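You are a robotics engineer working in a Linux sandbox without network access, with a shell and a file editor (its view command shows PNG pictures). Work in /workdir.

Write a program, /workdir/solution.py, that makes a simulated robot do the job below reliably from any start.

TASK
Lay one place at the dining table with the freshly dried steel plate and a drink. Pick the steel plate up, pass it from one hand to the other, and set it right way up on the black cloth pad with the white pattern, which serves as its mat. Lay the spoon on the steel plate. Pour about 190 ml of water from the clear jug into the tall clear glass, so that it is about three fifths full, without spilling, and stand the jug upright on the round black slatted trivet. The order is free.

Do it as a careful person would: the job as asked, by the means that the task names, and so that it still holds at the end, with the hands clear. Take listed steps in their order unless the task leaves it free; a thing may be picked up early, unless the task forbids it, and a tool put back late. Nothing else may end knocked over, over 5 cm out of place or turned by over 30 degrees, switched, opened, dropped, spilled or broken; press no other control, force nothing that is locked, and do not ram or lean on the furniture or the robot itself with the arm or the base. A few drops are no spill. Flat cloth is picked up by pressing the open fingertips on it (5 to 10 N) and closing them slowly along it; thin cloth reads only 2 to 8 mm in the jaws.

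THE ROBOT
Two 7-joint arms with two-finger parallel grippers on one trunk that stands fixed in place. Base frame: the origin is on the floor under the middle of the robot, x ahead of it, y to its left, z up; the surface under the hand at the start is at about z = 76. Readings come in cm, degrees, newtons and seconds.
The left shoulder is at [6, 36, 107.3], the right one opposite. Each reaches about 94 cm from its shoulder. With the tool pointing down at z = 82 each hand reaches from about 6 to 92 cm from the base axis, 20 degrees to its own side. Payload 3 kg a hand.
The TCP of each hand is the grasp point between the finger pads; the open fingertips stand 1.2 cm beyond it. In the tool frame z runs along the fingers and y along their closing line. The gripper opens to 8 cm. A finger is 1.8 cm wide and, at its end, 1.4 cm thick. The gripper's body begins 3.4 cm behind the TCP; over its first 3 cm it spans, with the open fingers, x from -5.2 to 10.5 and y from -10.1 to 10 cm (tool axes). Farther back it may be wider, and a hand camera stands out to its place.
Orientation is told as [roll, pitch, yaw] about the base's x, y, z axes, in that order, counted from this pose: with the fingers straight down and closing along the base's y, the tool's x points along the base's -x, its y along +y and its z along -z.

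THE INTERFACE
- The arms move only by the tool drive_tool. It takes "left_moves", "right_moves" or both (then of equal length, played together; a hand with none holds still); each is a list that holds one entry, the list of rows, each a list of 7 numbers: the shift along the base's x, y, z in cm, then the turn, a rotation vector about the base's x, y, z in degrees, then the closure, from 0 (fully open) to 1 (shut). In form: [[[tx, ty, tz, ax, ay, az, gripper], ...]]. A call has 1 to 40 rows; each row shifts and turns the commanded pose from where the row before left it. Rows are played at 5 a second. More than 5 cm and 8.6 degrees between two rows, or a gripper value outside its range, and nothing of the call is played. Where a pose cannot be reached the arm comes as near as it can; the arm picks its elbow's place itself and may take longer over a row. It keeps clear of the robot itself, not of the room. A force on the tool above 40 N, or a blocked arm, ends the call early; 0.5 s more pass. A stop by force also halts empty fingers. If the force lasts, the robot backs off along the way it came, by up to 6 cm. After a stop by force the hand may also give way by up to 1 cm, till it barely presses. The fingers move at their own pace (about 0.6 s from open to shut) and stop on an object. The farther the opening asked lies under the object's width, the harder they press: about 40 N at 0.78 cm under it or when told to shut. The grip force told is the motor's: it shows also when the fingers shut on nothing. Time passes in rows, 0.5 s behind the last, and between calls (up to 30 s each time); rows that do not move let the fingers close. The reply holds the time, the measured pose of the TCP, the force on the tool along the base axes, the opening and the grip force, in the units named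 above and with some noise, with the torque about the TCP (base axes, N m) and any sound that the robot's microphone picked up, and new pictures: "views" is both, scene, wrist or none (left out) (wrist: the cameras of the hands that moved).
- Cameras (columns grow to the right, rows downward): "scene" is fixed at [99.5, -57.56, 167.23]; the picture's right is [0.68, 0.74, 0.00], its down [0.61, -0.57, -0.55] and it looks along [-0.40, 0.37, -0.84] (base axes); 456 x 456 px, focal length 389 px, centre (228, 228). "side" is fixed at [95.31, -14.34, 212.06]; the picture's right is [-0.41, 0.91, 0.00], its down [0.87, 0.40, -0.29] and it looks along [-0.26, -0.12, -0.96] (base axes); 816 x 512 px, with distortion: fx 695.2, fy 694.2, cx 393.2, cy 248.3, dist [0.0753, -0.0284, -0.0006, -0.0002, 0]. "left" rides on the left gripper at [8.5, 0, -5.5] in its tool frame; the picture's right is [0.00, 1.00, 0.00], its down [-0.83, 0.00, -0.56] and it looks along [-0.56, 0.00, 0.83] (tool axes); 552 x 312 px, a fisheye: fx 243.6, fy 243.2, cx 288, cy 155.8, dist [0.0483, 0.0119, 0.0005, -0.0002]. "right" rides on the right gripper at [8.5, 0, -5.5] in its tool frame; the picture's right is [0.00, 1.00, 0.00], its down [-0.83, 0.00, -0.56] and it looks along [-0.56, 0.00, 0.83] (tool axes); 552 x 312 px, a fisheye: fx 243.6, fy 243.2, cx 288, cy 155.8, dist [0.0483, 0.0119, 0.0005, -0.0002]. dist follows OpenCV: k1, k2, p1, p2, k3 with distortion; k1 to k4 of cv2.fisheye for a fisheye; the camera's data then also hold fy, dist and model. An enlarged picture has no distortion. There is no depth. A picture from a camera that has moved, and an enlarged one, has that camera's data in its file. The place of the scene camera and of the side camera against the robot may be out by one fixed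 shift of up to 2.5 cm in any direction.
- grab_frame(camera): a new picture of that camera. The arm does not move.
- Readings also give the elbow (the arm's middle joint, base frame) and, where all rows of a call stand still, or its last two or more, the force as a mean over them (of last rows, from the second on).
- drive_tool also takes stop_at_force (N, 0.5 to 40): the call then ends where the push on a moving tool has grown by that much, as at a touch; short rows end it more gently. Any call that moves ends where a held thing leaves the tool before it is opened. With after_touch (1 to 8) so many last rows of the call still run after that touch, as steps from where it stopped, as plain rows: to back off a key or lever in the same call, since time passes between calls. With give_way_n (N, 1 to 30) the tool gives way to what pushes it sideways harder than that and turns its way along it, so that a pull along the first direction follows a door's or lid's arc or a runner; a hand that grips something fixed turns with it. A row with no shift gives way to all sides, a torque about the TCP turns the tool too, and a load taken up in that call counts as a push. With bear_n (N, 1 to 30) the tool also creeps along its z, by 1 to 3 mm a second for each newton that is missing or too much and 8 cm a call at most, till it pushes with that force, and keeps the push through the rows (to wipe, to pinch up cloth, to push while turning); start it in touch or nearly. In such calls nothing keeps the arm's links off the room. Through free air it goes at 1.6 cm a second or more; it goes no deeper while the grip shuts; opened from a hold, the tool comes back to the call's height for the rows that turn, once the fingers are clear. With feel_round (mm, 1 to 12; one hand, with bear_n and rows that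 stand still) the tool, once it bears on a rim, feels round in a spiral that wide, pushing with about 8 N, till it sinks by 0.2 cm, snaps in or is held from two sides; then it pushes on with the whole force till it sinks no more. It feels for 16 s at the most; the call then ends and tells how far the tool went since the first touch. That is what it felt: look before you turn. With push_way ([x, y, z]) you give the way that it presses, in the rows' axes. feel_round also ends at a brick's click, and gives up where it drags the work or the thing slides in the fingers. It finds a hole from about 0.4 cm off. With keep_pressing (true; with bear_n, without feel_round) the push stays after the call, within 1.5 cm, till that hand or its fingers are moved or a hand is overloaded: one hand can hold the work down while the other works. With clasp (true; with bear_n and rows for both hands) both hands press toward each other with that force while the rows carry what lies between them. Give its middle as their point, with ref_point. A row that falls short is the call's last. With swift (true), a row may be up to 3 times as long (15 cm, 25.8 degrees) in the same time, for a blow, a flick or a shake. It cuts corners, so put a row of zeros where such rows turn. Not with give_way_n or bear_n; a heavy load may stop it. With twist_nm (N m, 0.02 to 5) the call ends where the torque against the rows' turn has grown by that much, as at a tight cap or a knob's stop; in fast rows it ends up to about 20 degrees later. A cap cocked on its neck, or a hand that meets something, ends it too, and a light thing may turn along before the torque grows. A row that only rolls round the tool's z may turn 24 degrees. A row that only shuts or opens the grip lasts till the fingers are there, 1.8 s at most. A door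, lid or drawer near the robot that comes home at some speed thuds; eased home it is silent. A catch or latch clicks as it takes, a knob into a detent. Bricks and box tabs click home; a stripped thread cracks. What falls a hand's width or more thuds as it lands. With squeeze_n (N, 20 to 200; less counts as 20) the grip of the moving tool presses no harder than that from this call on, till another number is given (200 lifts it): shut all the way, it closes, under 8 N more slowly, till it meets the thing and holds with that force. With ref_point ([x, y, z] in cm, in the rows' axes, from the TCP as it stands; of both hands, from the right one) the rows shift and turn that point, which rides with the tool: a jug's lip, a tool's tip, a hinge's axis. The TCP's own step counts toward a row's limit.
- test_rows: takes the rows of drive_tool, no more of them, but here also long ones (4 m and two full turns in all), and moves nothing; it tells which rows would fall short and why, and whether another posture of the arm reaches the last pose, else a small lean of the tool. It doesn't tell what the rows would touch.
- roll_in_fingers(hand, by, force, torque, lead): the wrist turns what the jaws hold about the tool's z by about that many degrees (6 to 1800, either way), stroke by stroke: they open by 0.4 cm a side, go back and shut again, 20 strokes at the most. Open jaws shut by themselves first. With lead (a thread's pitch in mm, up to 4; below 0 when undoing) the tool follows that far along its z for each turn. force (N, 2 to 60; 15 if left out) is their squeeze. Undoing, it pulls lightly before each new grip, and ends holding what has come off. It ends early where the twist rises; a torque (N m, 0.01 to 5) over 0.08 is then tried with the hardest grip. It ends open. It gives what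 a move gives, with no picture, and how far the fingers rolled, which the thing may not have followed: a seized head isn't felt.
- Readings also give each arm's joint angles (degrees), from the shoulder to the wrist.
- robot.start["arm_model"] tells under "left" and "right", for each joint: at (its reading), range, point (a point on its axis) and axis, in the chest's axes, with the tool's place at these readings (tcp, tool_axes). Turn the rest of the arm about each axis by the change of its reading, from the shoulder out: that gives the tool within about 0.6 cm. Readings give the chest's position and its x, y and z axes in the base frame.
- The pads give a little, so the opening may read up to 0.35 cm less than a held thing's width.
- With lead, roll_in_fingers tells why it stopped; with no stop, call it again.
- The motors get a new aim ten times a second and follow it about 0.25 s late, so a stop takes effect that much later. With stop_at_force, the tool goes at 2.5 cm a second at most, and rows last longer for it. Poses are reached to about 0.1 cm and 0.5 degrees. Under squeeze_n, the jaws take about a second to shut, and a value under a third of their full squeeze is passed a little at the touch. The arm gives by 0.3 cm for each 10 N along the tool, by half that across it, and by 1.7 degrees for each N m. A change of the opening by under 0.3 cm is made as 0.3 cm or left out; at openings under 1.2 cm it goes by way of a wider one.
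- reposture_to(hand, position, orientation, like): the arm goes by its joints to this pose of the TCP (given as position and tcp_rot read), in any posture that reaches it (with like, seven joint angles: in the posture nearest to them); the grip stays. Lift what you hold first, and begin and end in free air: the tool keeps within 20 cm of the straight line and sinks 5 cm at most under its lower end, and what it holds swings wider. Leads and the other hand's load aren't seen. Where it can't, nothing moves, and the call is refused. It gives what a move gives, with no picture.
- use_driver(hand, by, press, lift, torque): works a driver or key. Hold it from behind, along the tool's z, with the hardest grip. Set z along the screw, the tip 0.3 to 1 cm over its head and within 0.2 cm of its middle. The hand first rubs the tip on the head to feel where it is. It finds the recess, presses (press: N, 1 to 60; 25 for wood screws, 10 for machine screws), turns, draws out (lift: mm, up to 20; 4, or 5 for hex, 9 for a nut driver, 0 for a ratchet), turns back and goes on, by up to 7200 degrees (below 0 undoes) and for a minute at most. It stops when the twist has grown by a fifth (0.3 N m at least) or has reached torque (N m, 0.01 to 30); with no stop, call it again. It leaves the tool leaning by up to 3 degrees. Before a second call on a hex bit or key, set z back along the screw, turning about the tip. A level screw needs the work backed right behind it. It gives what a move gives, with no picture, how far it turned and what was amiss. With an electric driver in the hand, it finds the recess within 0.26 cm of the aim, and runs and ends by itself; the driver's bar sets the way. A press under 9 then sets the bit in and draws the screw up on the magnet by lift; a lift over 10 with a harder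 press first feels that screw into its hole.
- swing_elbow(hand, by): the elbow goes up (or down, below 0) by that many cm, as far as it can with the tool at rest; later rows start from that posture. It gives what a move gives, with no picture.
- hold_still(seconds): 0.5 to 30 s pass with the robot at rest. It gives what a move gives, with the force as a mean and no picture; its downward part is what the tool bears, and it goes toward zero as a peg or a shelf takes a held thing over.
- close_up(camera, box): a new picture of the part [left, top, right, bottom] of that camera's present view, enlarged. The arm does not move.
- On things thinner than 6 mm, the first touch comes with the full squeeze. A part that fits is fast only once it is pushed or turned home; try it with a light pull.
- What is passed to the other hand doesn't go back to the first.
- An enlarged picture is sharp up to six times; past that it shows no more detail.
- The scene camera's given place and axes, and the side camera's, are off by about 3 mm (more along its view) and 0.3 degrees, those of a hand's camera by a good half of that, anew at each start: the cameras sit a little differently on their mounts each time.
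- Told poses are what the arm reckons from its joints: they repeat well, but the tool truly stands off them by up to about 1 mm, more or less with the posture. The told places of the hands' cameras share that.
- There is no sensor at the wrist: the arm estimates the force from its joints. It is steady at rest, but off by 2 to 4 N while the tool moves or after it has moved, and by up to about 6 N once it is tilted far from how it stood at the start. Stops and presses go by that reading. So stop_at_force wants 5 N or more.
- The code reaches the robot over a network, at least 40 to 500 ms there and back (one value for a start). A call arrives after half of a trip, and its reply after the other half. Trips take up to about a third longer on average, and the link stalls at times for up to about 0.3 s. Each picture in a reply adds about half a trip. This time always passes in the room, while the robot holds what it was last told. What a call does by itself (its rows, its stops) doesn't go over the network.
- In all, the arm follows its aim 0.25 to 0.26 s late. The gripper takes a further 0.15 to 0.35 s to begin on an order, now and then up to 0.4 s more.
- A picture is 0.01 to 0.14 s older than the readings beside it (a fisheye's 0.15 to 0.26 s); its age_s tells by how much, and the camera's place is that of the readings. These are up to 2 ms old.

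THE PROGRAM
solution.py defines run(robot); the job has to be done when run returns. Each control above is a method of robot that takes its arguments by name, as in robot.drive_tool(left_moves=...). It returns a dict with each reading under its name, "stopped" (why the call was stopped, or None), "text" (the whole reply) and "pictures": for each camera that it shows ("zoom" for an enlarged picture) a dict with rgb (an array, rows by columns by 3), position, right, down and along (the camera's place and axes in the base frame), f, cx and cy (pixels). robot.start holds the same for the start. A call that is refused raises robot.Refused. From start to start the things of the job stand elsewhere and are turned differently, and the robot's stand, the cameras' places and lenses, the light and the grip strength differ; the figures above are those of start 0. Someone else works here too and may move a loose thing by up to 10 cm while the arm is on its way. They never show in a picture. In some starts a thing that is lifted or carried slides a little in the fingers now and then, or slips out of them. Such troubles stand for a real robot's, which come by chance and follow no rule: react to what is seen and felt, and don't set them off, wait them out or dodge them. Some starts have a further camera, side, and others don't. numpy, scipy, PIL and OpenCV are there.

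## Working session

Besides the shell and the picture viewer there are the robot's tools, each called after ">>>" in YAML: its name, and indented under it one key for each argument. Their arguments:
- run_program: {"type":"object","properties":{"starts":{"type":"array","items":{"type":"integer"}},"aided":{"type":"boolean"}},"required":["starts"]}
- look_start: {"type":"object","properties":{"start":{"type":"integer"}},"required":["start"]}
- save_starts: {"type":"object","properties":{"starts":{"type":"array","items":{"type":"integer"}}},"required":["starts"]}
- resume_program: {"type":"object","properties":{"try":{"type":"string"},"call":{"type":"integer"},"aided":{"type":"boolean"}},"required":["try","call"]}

Start 0 reads:
time: 0.0
left_position: [48.43, 2.85, 120.02]
left_tcp_rot: [0.0, 0.0, 0.0]
left_contact_force: [0.0, 0.0, 0.0]
left_torque: [0.0, 0.0, 0.0]
left_gripper_width: 8.01
left_gripper_force: 0.0
left_joint angles: [31.0, -4.5, 6.7, 104.7, 0.5, 79.8, 37.6]
left_elbow: [10.38, 32.21, 139.39]
right_position: [48.91, -39.87, 119.68]
right_tcp_rot: [0.0, 0.1, -0.1]
right_contact_force: [0.0, 0.0, 0.0]
right_torque: [0.0, 0.0, 0.0]
right_gripper_width: 8.01
right_gripper_force: 0.0
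right_joint angles: [-2.7, -23.4, -2.0, 124.3, -0.8, 79.1, -4.3]
right_elbow: [1.01, -36.1, 139.61]
chest position: [-0.01, -0.0, 107.3]
chest axes: [[1.0, 0.0, 0.0], [0.0, 1.0, 0.0], [0.0, 0.0, 1.0]]
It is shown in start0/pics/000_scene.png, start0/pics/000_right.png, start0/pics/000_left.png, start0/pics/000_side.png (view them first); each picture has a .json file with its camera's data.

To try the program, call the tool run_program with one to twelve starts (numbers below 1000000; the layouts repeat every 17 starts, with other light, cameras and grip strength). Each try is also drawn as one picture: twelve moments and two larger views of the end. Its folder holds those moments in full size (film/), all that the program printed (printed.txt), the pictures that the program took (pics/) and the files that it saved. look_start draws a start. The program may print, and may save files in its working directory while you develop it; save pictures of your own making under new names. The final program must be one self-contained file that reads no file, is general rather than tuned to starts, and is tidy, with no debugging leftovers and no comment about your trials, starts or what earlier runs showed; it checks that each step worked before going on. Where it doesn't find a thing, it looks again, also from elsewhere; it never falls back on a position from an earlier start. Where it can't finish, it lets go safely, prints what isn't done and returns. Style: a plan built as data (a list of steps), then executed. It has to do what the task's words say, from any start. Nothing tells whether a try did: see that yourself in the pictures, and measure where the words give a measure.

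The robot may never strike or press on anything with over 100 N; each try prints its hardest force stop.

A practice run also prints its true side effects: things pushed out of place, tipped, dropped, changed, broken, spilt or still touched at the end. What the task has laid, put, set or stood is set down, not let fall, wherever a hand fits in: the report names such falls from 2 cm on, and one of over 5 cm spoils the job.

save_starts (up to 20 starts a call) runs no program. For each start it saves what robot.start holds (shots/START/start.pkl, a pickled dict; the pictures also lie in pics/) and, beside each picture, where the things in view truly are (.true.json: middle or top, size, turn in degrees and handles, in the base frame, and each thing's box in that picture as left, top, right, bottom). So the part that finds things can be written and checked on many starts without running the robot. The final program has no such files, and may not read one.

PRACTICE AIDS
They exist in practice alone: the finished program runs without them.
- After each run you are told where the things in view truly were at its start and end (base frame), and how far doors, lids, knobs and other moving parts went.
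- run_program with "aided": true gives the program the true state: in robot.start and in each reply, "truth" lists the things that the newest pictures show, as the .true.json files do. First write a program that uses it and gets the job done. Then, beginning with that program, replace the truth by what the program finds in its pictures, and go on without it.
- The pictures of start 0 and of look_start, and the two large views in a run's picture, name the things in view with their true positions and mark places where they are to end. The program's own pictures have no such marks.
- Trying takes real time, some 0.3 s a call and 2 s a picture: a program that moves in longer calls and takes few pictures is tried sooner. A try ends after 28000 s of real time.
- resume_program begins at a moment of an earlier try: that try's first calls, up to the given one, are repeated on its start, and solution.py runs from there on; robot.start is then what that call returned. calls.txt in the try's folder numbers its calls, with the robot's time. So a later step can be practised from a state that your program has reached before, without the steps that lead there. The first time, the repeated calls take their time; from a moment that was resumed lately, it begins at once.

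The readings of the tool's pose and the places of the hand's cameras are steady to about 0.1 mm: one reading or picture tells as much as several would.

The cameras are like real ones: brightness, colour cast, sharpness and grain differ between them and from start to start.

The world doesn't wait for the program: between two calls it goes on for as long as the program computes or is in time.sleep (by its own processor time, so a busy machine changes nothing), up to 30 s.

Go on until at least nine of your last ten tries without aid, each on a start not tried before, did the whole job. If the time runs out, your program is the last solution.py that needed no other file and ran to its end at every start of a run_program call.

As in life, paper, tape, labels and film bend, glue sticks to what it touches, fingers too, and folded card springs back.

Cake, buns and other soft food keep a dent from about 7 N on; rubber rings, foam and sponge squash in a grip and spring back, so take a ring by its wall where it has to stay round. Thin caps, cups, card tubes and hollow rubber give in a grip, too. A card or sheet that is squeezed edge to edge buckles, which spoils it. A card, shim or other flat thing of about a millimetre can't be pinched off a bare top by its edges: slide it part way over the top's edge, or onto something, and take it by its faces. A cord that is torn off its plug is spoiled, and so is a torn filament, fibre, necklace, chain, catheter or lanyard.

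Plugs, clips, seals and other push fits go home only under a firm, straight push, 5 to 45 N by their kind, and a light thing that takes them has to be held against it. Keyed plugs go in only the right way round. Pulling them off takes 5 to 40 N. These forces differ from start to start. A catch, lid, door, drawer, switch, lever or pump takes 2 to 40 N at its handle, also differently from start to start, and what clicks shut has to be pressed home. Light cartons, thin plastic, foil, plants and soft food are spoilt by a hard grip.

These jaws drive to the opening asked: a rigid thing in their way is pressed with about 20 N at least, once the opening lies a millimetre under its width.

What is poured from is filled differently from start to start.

```bash
cd /workdir; ls -laR . | head -50; cat start0/pics/*.json; nproc; free -g; python3 --version
```

```text
.:
total 16
drwxr-xr-x  4 agent agent 4096 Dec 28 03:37 .
drwxr-xr-x 22 root  root  4096 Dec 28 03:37 ..
drwxr-xr-x  2 agent agent 4096 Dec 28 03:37 pics
drwxr-xr-x  3 agent agent 4096 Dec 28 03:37 start0

./pics:
total 8
drwxr-xr-x 2 agent agent 4096 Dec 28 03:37 .
drwxr-xr-x 4 agent agent 4096 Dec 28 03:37 ..

./start0:
total 12
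drwxr-xr-x 3 agent agent 4096 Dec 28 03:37 .
drwxr-xr-x 4 agent agent 4096 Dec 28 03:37 ..
drwxr-xr-x 2 agent agent 4096 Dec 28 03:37 pics

./start0/pics:
total 1340
drwxr-xr-x 2 agent agent   4096 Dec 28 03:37 .
drwxr-xr-x 3 agent agent   4096 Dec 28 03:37 ..
-rw-r--r-- 1 agent agent    268 Jan  1  1970 000_left.json
-rw-r--r-- 1 agent agent 234873 Jan  1  1970 000_left.png
-rw-r--r-- 1 agent agent    268 Jan  1  1970 000_right.json
-rw-r--r-- 1 agent agent 268929 Jan  1  1970 000_right.png
-rw-r--r-- 1 agent agent    194 Jan  1  1970 000_scene.json
-rw-r--r-- 1 agent agent 298237 Jan  1  1970 000_scene.png
-rw-r--r-- 1 agent agent    277 Jan  1  1970 000_side.json
-rw-r--r-- 1 agent agent 537203 Jan  1  1970 000_side.png
{"position": [39.92, 2.87, 125.54], "right": [0.0002, 1.0, -0.0025], "down": [0.8272, 0.0013, 0.5619], "along": [0.5619, -0.0022, -0.8272], "f": 243.6, "cx": 288.0, "cy": 155.8, "fy": 243.2, "dist": [0.0483, 0.0119, 0.0005, -0.0002], "model": "fisheye", "age_s": 0.19}{"position": [40.37, -39.81, 125.26], "right": [0.001, 1.0, -0.0028], "down": [0.8279, 0.0008, 0.561], "along": [0.561, -0.0029, -0.8279], "f": 243.6, "cx": 288.0, "cy": 155.8, "fy": 243.2, "dist": [0.0483, 0.0119, 0.0005, -0.0002], "model": "fisheye", "age_s": 0.227}{"position": [99.5, -57.56, 167.23], "right": [0.6777, 0.7354, 0.0], "down": [0.6147, -0.5665, -0.5488], "along": [-0.4036, 0.3719, -0.836], "f": 388.8, "cx": 228.0, "cy": 228.0, "age_s": 0.042}{"position": [95.31, -14.34, 212.06], "right": [-0.4143, 0.9101, 0.0], "down": [0.8723, 0.3971, -0.2853], "along": [-0.2596, -0.1182, -0.9585], "f": 695.2, "cx": 393.2, "cy": 248.3, "fy": 694.2, "dist": [0.0753, -0.0284, -0.0006, -0.0002, 0], "model": "radial", "age_s": 0.031}2
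               total        used        free      shared  buff/cache   available
Mem:               3           0           3           0           0           3
Swap:              0           0           0
Python 3.13.15
```

View /workdir/start0/pics/000_scene.png

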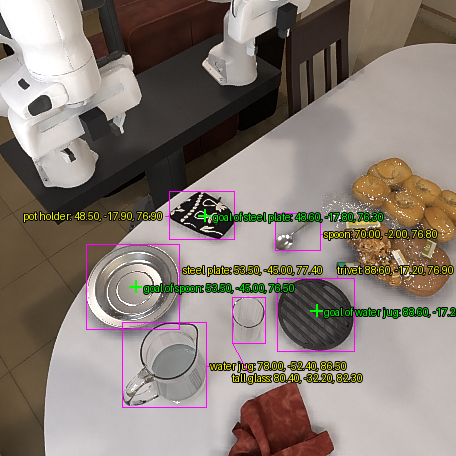

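View /workdir/start0/pics/000_side.png

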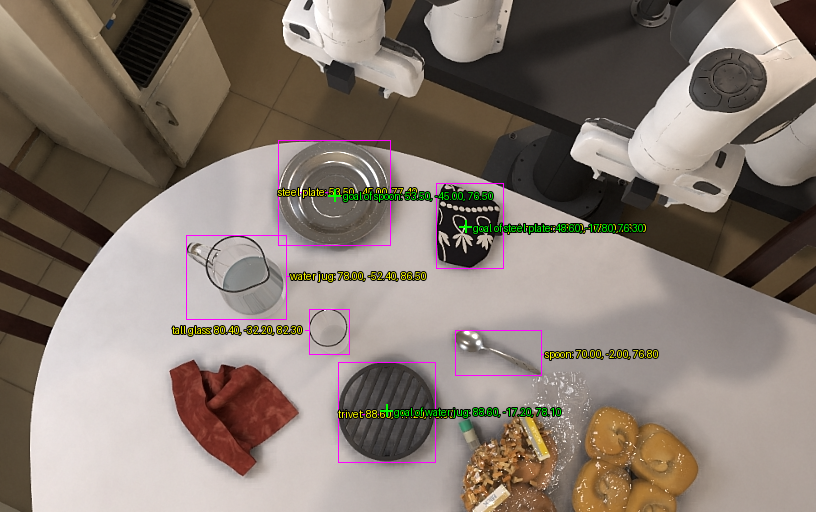

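View /workdir/start0/pics/000_left.png

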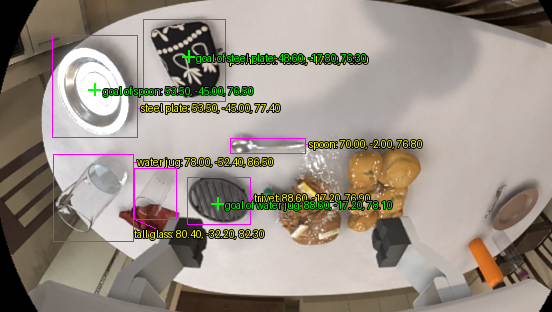

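View /workdir/start0/pics/000_right.png

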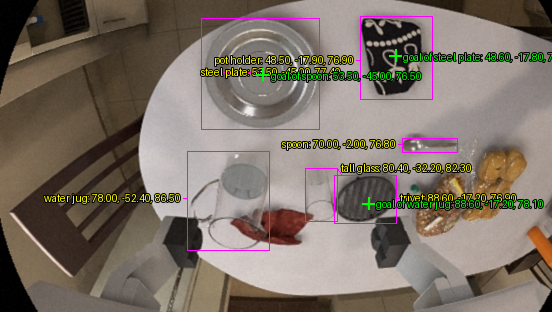

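>>> save_starts:
  starts: [0,1,2,3,4,5,6,7,8,9,10,11,12,13,14,15,16,17,18,19]

```text
shots/0: start.pkl, pics/000_scene.true.json, pics/000_right.true.json, pics/000_left.true.json, pics/000_side.true.json
shots/1: start.pkl, pics/000_scene.true.json, pics/000_right.true.json, pics/000_left.true.json, pics/000_side.true.json
shots/2: start.pkl, pics/000_scene.true.json, pics/000_right.true.json, pics/000_left.true.json, pics/000_side.true.json
shots/3: start.pkl, pics/000_scene.true.json, pics/000_right.true.json, pics/000_left.true.json, pics/000_side.true.json
shots/4: start.pkl, pics/000_scene.true.json, pics/000_right.true.json, pics/000_left.true.json, pics/000_side.true.json
shots/5: start.pkl, pics/000_scene.true.json, pics/000_right.true.json, pics/000_left.true.json, pics/000_side.true.json
shots/6: start.pkl, pics/000_scene.true.json, pics/000_right.true.json, pics/000_left.true.json, pics/000_side.true.json
shots/7: start.pkl, pics/000_scene.true.json, pics/000_right.true.json, pics/000_left.true.json, pics/000_side.true.json
shots/8: start.pkl, pics/000_scene.true.json, pics/000_right.true.json, pics/000_left.true.json, pics/000_side.true.json
shots/9: start.pkl, pics/000_scene.true.json, pics/000_right.true.json, pics/000_left.true.json, pics/000_side.true.json
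shots/10: start.pkl, pics/000_scene.true.json, pics/000_right.true.json, pics/000_left.true.json, pics/000_side.true.json
shots/11: start.pkl, pics/000_scene.true.json, pics/000_right.true.json, pics/000_left.true.json, pics/000_side.true.json
shots/12: start.pkl, pics/000_scene.true.json, pics/000_right.true.json, pics/000_left.true.json, pics/000_side.true.json
shots/13: start.pkl, pics/000_scene.true.json, pics/000_right.true.json, pics/000_left.true.json, pics/000_side.true.json
shots/14: start.pkl, pics/000_scene.true.json, pics/000_right.true.json, pics/000_left.true.json, pics/000_side.true.json
shots/15: start.pkl, pics/000_scene.true.json, pics/000_right.true.json, pics/000_left.true.json, pics/000_side.true.json
shots/16: start.pkl, pics/000_scene.true.json, pics/000_right.true.json, pics/000_left.true.json, pics/000_side.true.json
shots/17: start.pkl, pics/000_scene.true.json, pics/000_right.true.json, pics/000_left.true.json, pics/000_side.true.json
shots/18: start.pkl, pics/000_scene.true.json, pics/000_right.true.json, pics/000_left.true.json, pics/000_side.true.json
shots/19: start.pkl, pics/000_scene.true.json, pics/000_right.true.json, pics/000_left.true.json, pics/000_side.true.json
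```

```bash
cd /workdir; ls shots/0 shots/0/pics; cat shots/0/pics/000_scene.true.json; echo; python3 -c "
import pickle,numpy as np
s=pickle.load(open('shots/0/start.pkl','rb'))
for k,v in s.items():
    if k=='pictures':
        for c,p in v.items(): print(c,{a:(b.shape if a=='rgb' else b) for a,b in p.items()})
    else: print(k,repr(v))
"; pip list 2>/dev/null
```

```text
shots/0:
pics
start.pkl

shots/0/pics:
000_left.json
000_left.png
000_left.true.json
000_right.json
000_right.png
000_right.true.json
000_scene.json
000_scene.png
000_scene.true.json
000_side.json
000_side.png
000_side.true.json
{"time_s": 0.0, "things": [{"name": "steel plate", "centre": [53.5, -45.0, 77.4], "size": [23.0, 23.0, 2.7], "yaw": -175.0, "tilt": 0, "foot_top_z": [76.0, 78.7], "box": [86, 244, 179, 329]}, {"name": "pot holder", "centre": [48.5, -17.9, 76.9], "corners": [[57.0, -20.0, 76.3], [55.5, -12.9, 76.6], [41.6, -13.7, 76.5], [41.7, -25.0, 76.5]], "top_z": 77.9, "box": [169, 191, 234, 239]}, {"name": "spoon", "centre": [70.0, -2.0, 76.8], "size": [17.7, 4.0, 1.7], "yaw": -90.0, "tilt": 0, "foot_top_z": [75.9, 77.7], "box": [275, 213, 320, 250]}, {"name": "water jug", "centre": [78.0, -52.4, 86.5], "size": [17.5, 11.9, 21.0], "yaw": -90.0, "tilt": 0, "foot_top_z": [76.0, 97.0], "handles": [[78.0, -60.5, 89.4]], "box": [122, 322, 206, 407]}, {"name": "tall glass", "centre": [80.4, -32.2, 82.3], "size": [6.8, 6.6, 12.5], "yaw": -107.0, "tilt": 0, "foot_top_z": [76.0, 88.5], "box": [232, 297, 265, 343]}, {"name": "trivet", "centre": [88.6, -17.2, 76.9], "size": [18.0, 18.0, 1.8], "yaw": -178.0, "tilt": 0, "foot_top_z": [76.0, 77.8], "box": [277, 278, 354, 351]}]}
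stopped None
text 'time: 0.0\nleft_position: [48.43, 2.85, 120.02]\nleft_tcp_rot: [0.0, 0.0, 0.0]\nleft_contact_force: [0.0, 0.0, 0.0]\nleft_torque: [0.0, 0.0, 0.0]\nleft_gripper_width: 8.01\nleft_gripper_force: 0.0\nleft_joint angles: [31.0, -4.5, 6.7, 104.7, 0.5, 79.8, 37.6]\nleft_elbow: [10.38, 32.21, 139.39]\nright_position: [48.91, -39.87, 119.68]\nright_tcp_rot: [0.0, 0.1, -0.1]\nright_contact_force: [0.0, 0.0, 0.0]\nright_torque: [0.0, 0.0, 0.0]\nright_gripper_width: 8.01\nright_gripper_force: 0.0\nright_joint angles: [-2.7, -23.4, -2.0, 124.3, -0.8, 79.1, -4.3]\nright_elbow: [1.01, -36.1, 139.61]\nchest position: [-0.01, -0.0, 107.3]\nchest axes: [[1.0, 0.0, 0.0], [0.0, 1.0, 0.0], [0.0, 0.0, 1.0]]'
time 0.0
left_position [48.43, 2.85, 120.02]
left_tcp_rot [0.0, 0.0, 0.0]
left_contact_force [0.0, 0.0, 0.0]
left_torque [0.0, 0.0, 0.0]
left_gripper_width 8.01
left_gripper_force 0.0
left_joint angles [31.0, -4.5, 6.7, 104.7, 0.5, 79.8, 37.6]
left_elbow [10.38, 32.21, 139.39]
right_position [48.91, -39.87, 119.68]
right_tcp_rot [0.0, 0.1, -0.1]
right_contact_force [0.0, 0.0, 0.0]
right_torque [0.0, 0.0, 0.0]
right_gripper_width 8.01
right_gripper_force 0.0
right_joint angles [-2.7, -23.4, -2.0, 124.3, -0.8, 79.1, -4.3]
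right_elbow [1.01, -36.1, 139.61]
chest position [-0.01, -0.0, 107.3]
chest axes [[1.0, 0.0, 0.0], [0.0, 1.0, 0.0], [0.0, 0.0, 1.0]]
scene {'position': array([ 99.5 , -57.56, 167.23]), 'right': array([0.6777, 0.7354, 0.    ]), 'down': array([ 0.6147, -0.5665, -0.5488]), 'along': array([-0.4036,  0.3719, -0.836 ]), 'f': 388.8, 'cx': 228.0, 'cy': 228.0, 'age_s': 0.042, 'rgb': (456, 456, 3)}
right {'position': array([ 40.37, -39.81, 125.26]), 'right': array([ 0.001 ,  1.    , -0.0028]), 'down': array([8.279e-01, 8.000e-04, 5.610e-01]), 'along': array([ 0.561 , -0.0029, -0.8279]), 'f': 243.6, 'cx': 288.0, 'cy': 155.8, 'fy': 243.2, 'dist': array([ 0.0483,  0.0119,  0.0005, -0.0002]), 'model': 'fisheye', 'age_s': 0.227, 'rgb': (312, 552, 3)}
left {'position': array([ 39.92,   2.87, 125.54]), 'right': array([ 2.0e-04,  1.0e+00, -2.5e-03]), 'down': array([0.8272, 0.0013, 0.5619]), 'along': array([ 0.5619, -0.0022, -0.8272]), 'f': 243.6, 'cx': 288.0, 'cy': 155.8, 'fy': 243.2, 'dist': array([ 0.0483,  0.0119,  0.0005, -0.0002]), 'model': 'fisheye', 'age_s': 0.19, 'rgb': (312, 552, 3)}
side {'position': array([ 95.31, -14.34, 212.06]), 'right': array([-0.4143,  0.9101,  0.    ]), 'down': array([ 0.8723,  0.3971, -0.2853]), 'along': array([-0.2596, -0.1182, -0.9585]), 'f': 695.2, 'cx': 393.2, 'cy': 248.3, 'fy': 694.2, 'dist': array([ 0.0753, -0.0284, -0.0006, -0.0002,  0.    ]), 'model': 'radial', 'age_s': 0.031, 'rgb': (512, 816, 3)}
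arm_model {'left': {'at': [31.05, -4.48, 6.67, 104.67, 0.52, 79.77, 37.58], 'range': [[-164.0, 164.0], [-99.0, 99.0], [-164.0, 164.0], [6.0, 174.0], [-164.0, 164.0], [-33.0, 179.0], [-209.0, 119.0]], 'point': [[6.0, 36.0, 0.0], [6.0, 36.0, 0.0], [3.88, 37.27, 31.5], [10.39, 32.24, 32.14], [41.44, 8.22, 33.45], [41.44, 8.22, 33.45], [48.41, 2.85, 22.75]], 'axis': [[0.0, 0.0, -1.0], [0.5158, 0.8567, 0.0], [0.067, -0.0403, -0.9969], [0.6115, 0.7912, 0.0091], [-0.7796, 0.6006, 0.1774], [0.6103, 0.7922, 0.0002], [-0.0002, 0.0, 1.0]], 'slides': [False, False, False, False, False, False, False], 'tcp': [48.42, 2.85, 12.75], 'tool_axes': [[-1.0, 0.0005, -0.0002], [0.0005, 1.0, 0.0], [0.0002, 0.0, -1.0]]}, 'right': {'at': [-2.7, -23.39, -2.02, 124.33, -0.83, 79.1, -4.31], 'range': [[-164.0, 164.0], [-99.0, 99.0], [-164.0, 164.0], [6.0, 174.0], [-164.0, 164.0], [-33.0, 179.0], [-209.0, 119.0]], 'point': [[6.0, -36.0, 0.0], [6.0, -36.0, 0.0], [-6.53, -35.41, 29.0], [1.01, -36.06, 32.28], [40.16, -39.18, 33.08], [40.16, -39.18, 33.08], [48.92, -39.85, 22.37]], 'axis': [[0.0, 0.0, 1.0], [0.0471, 0.9989, 0.0], [-0.3966, 0.0187, 0.9178], [0.0793, 0.9968, 0.014], [0.9789, -0.0752, -0.19], [0.0765, 0.9971, -0.0002], [-0.001, -0.0001, -1.0]], 'slides': [False, False, False, False, False, False, False], 'tcp': [48.91, -39.86, 12.37], 'tool_axes': [[-1.0, 0.0013, 0.001], [0.0013, 1.0, -0.0001], [-0.001, -0.0001, -1.0]]}}
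```

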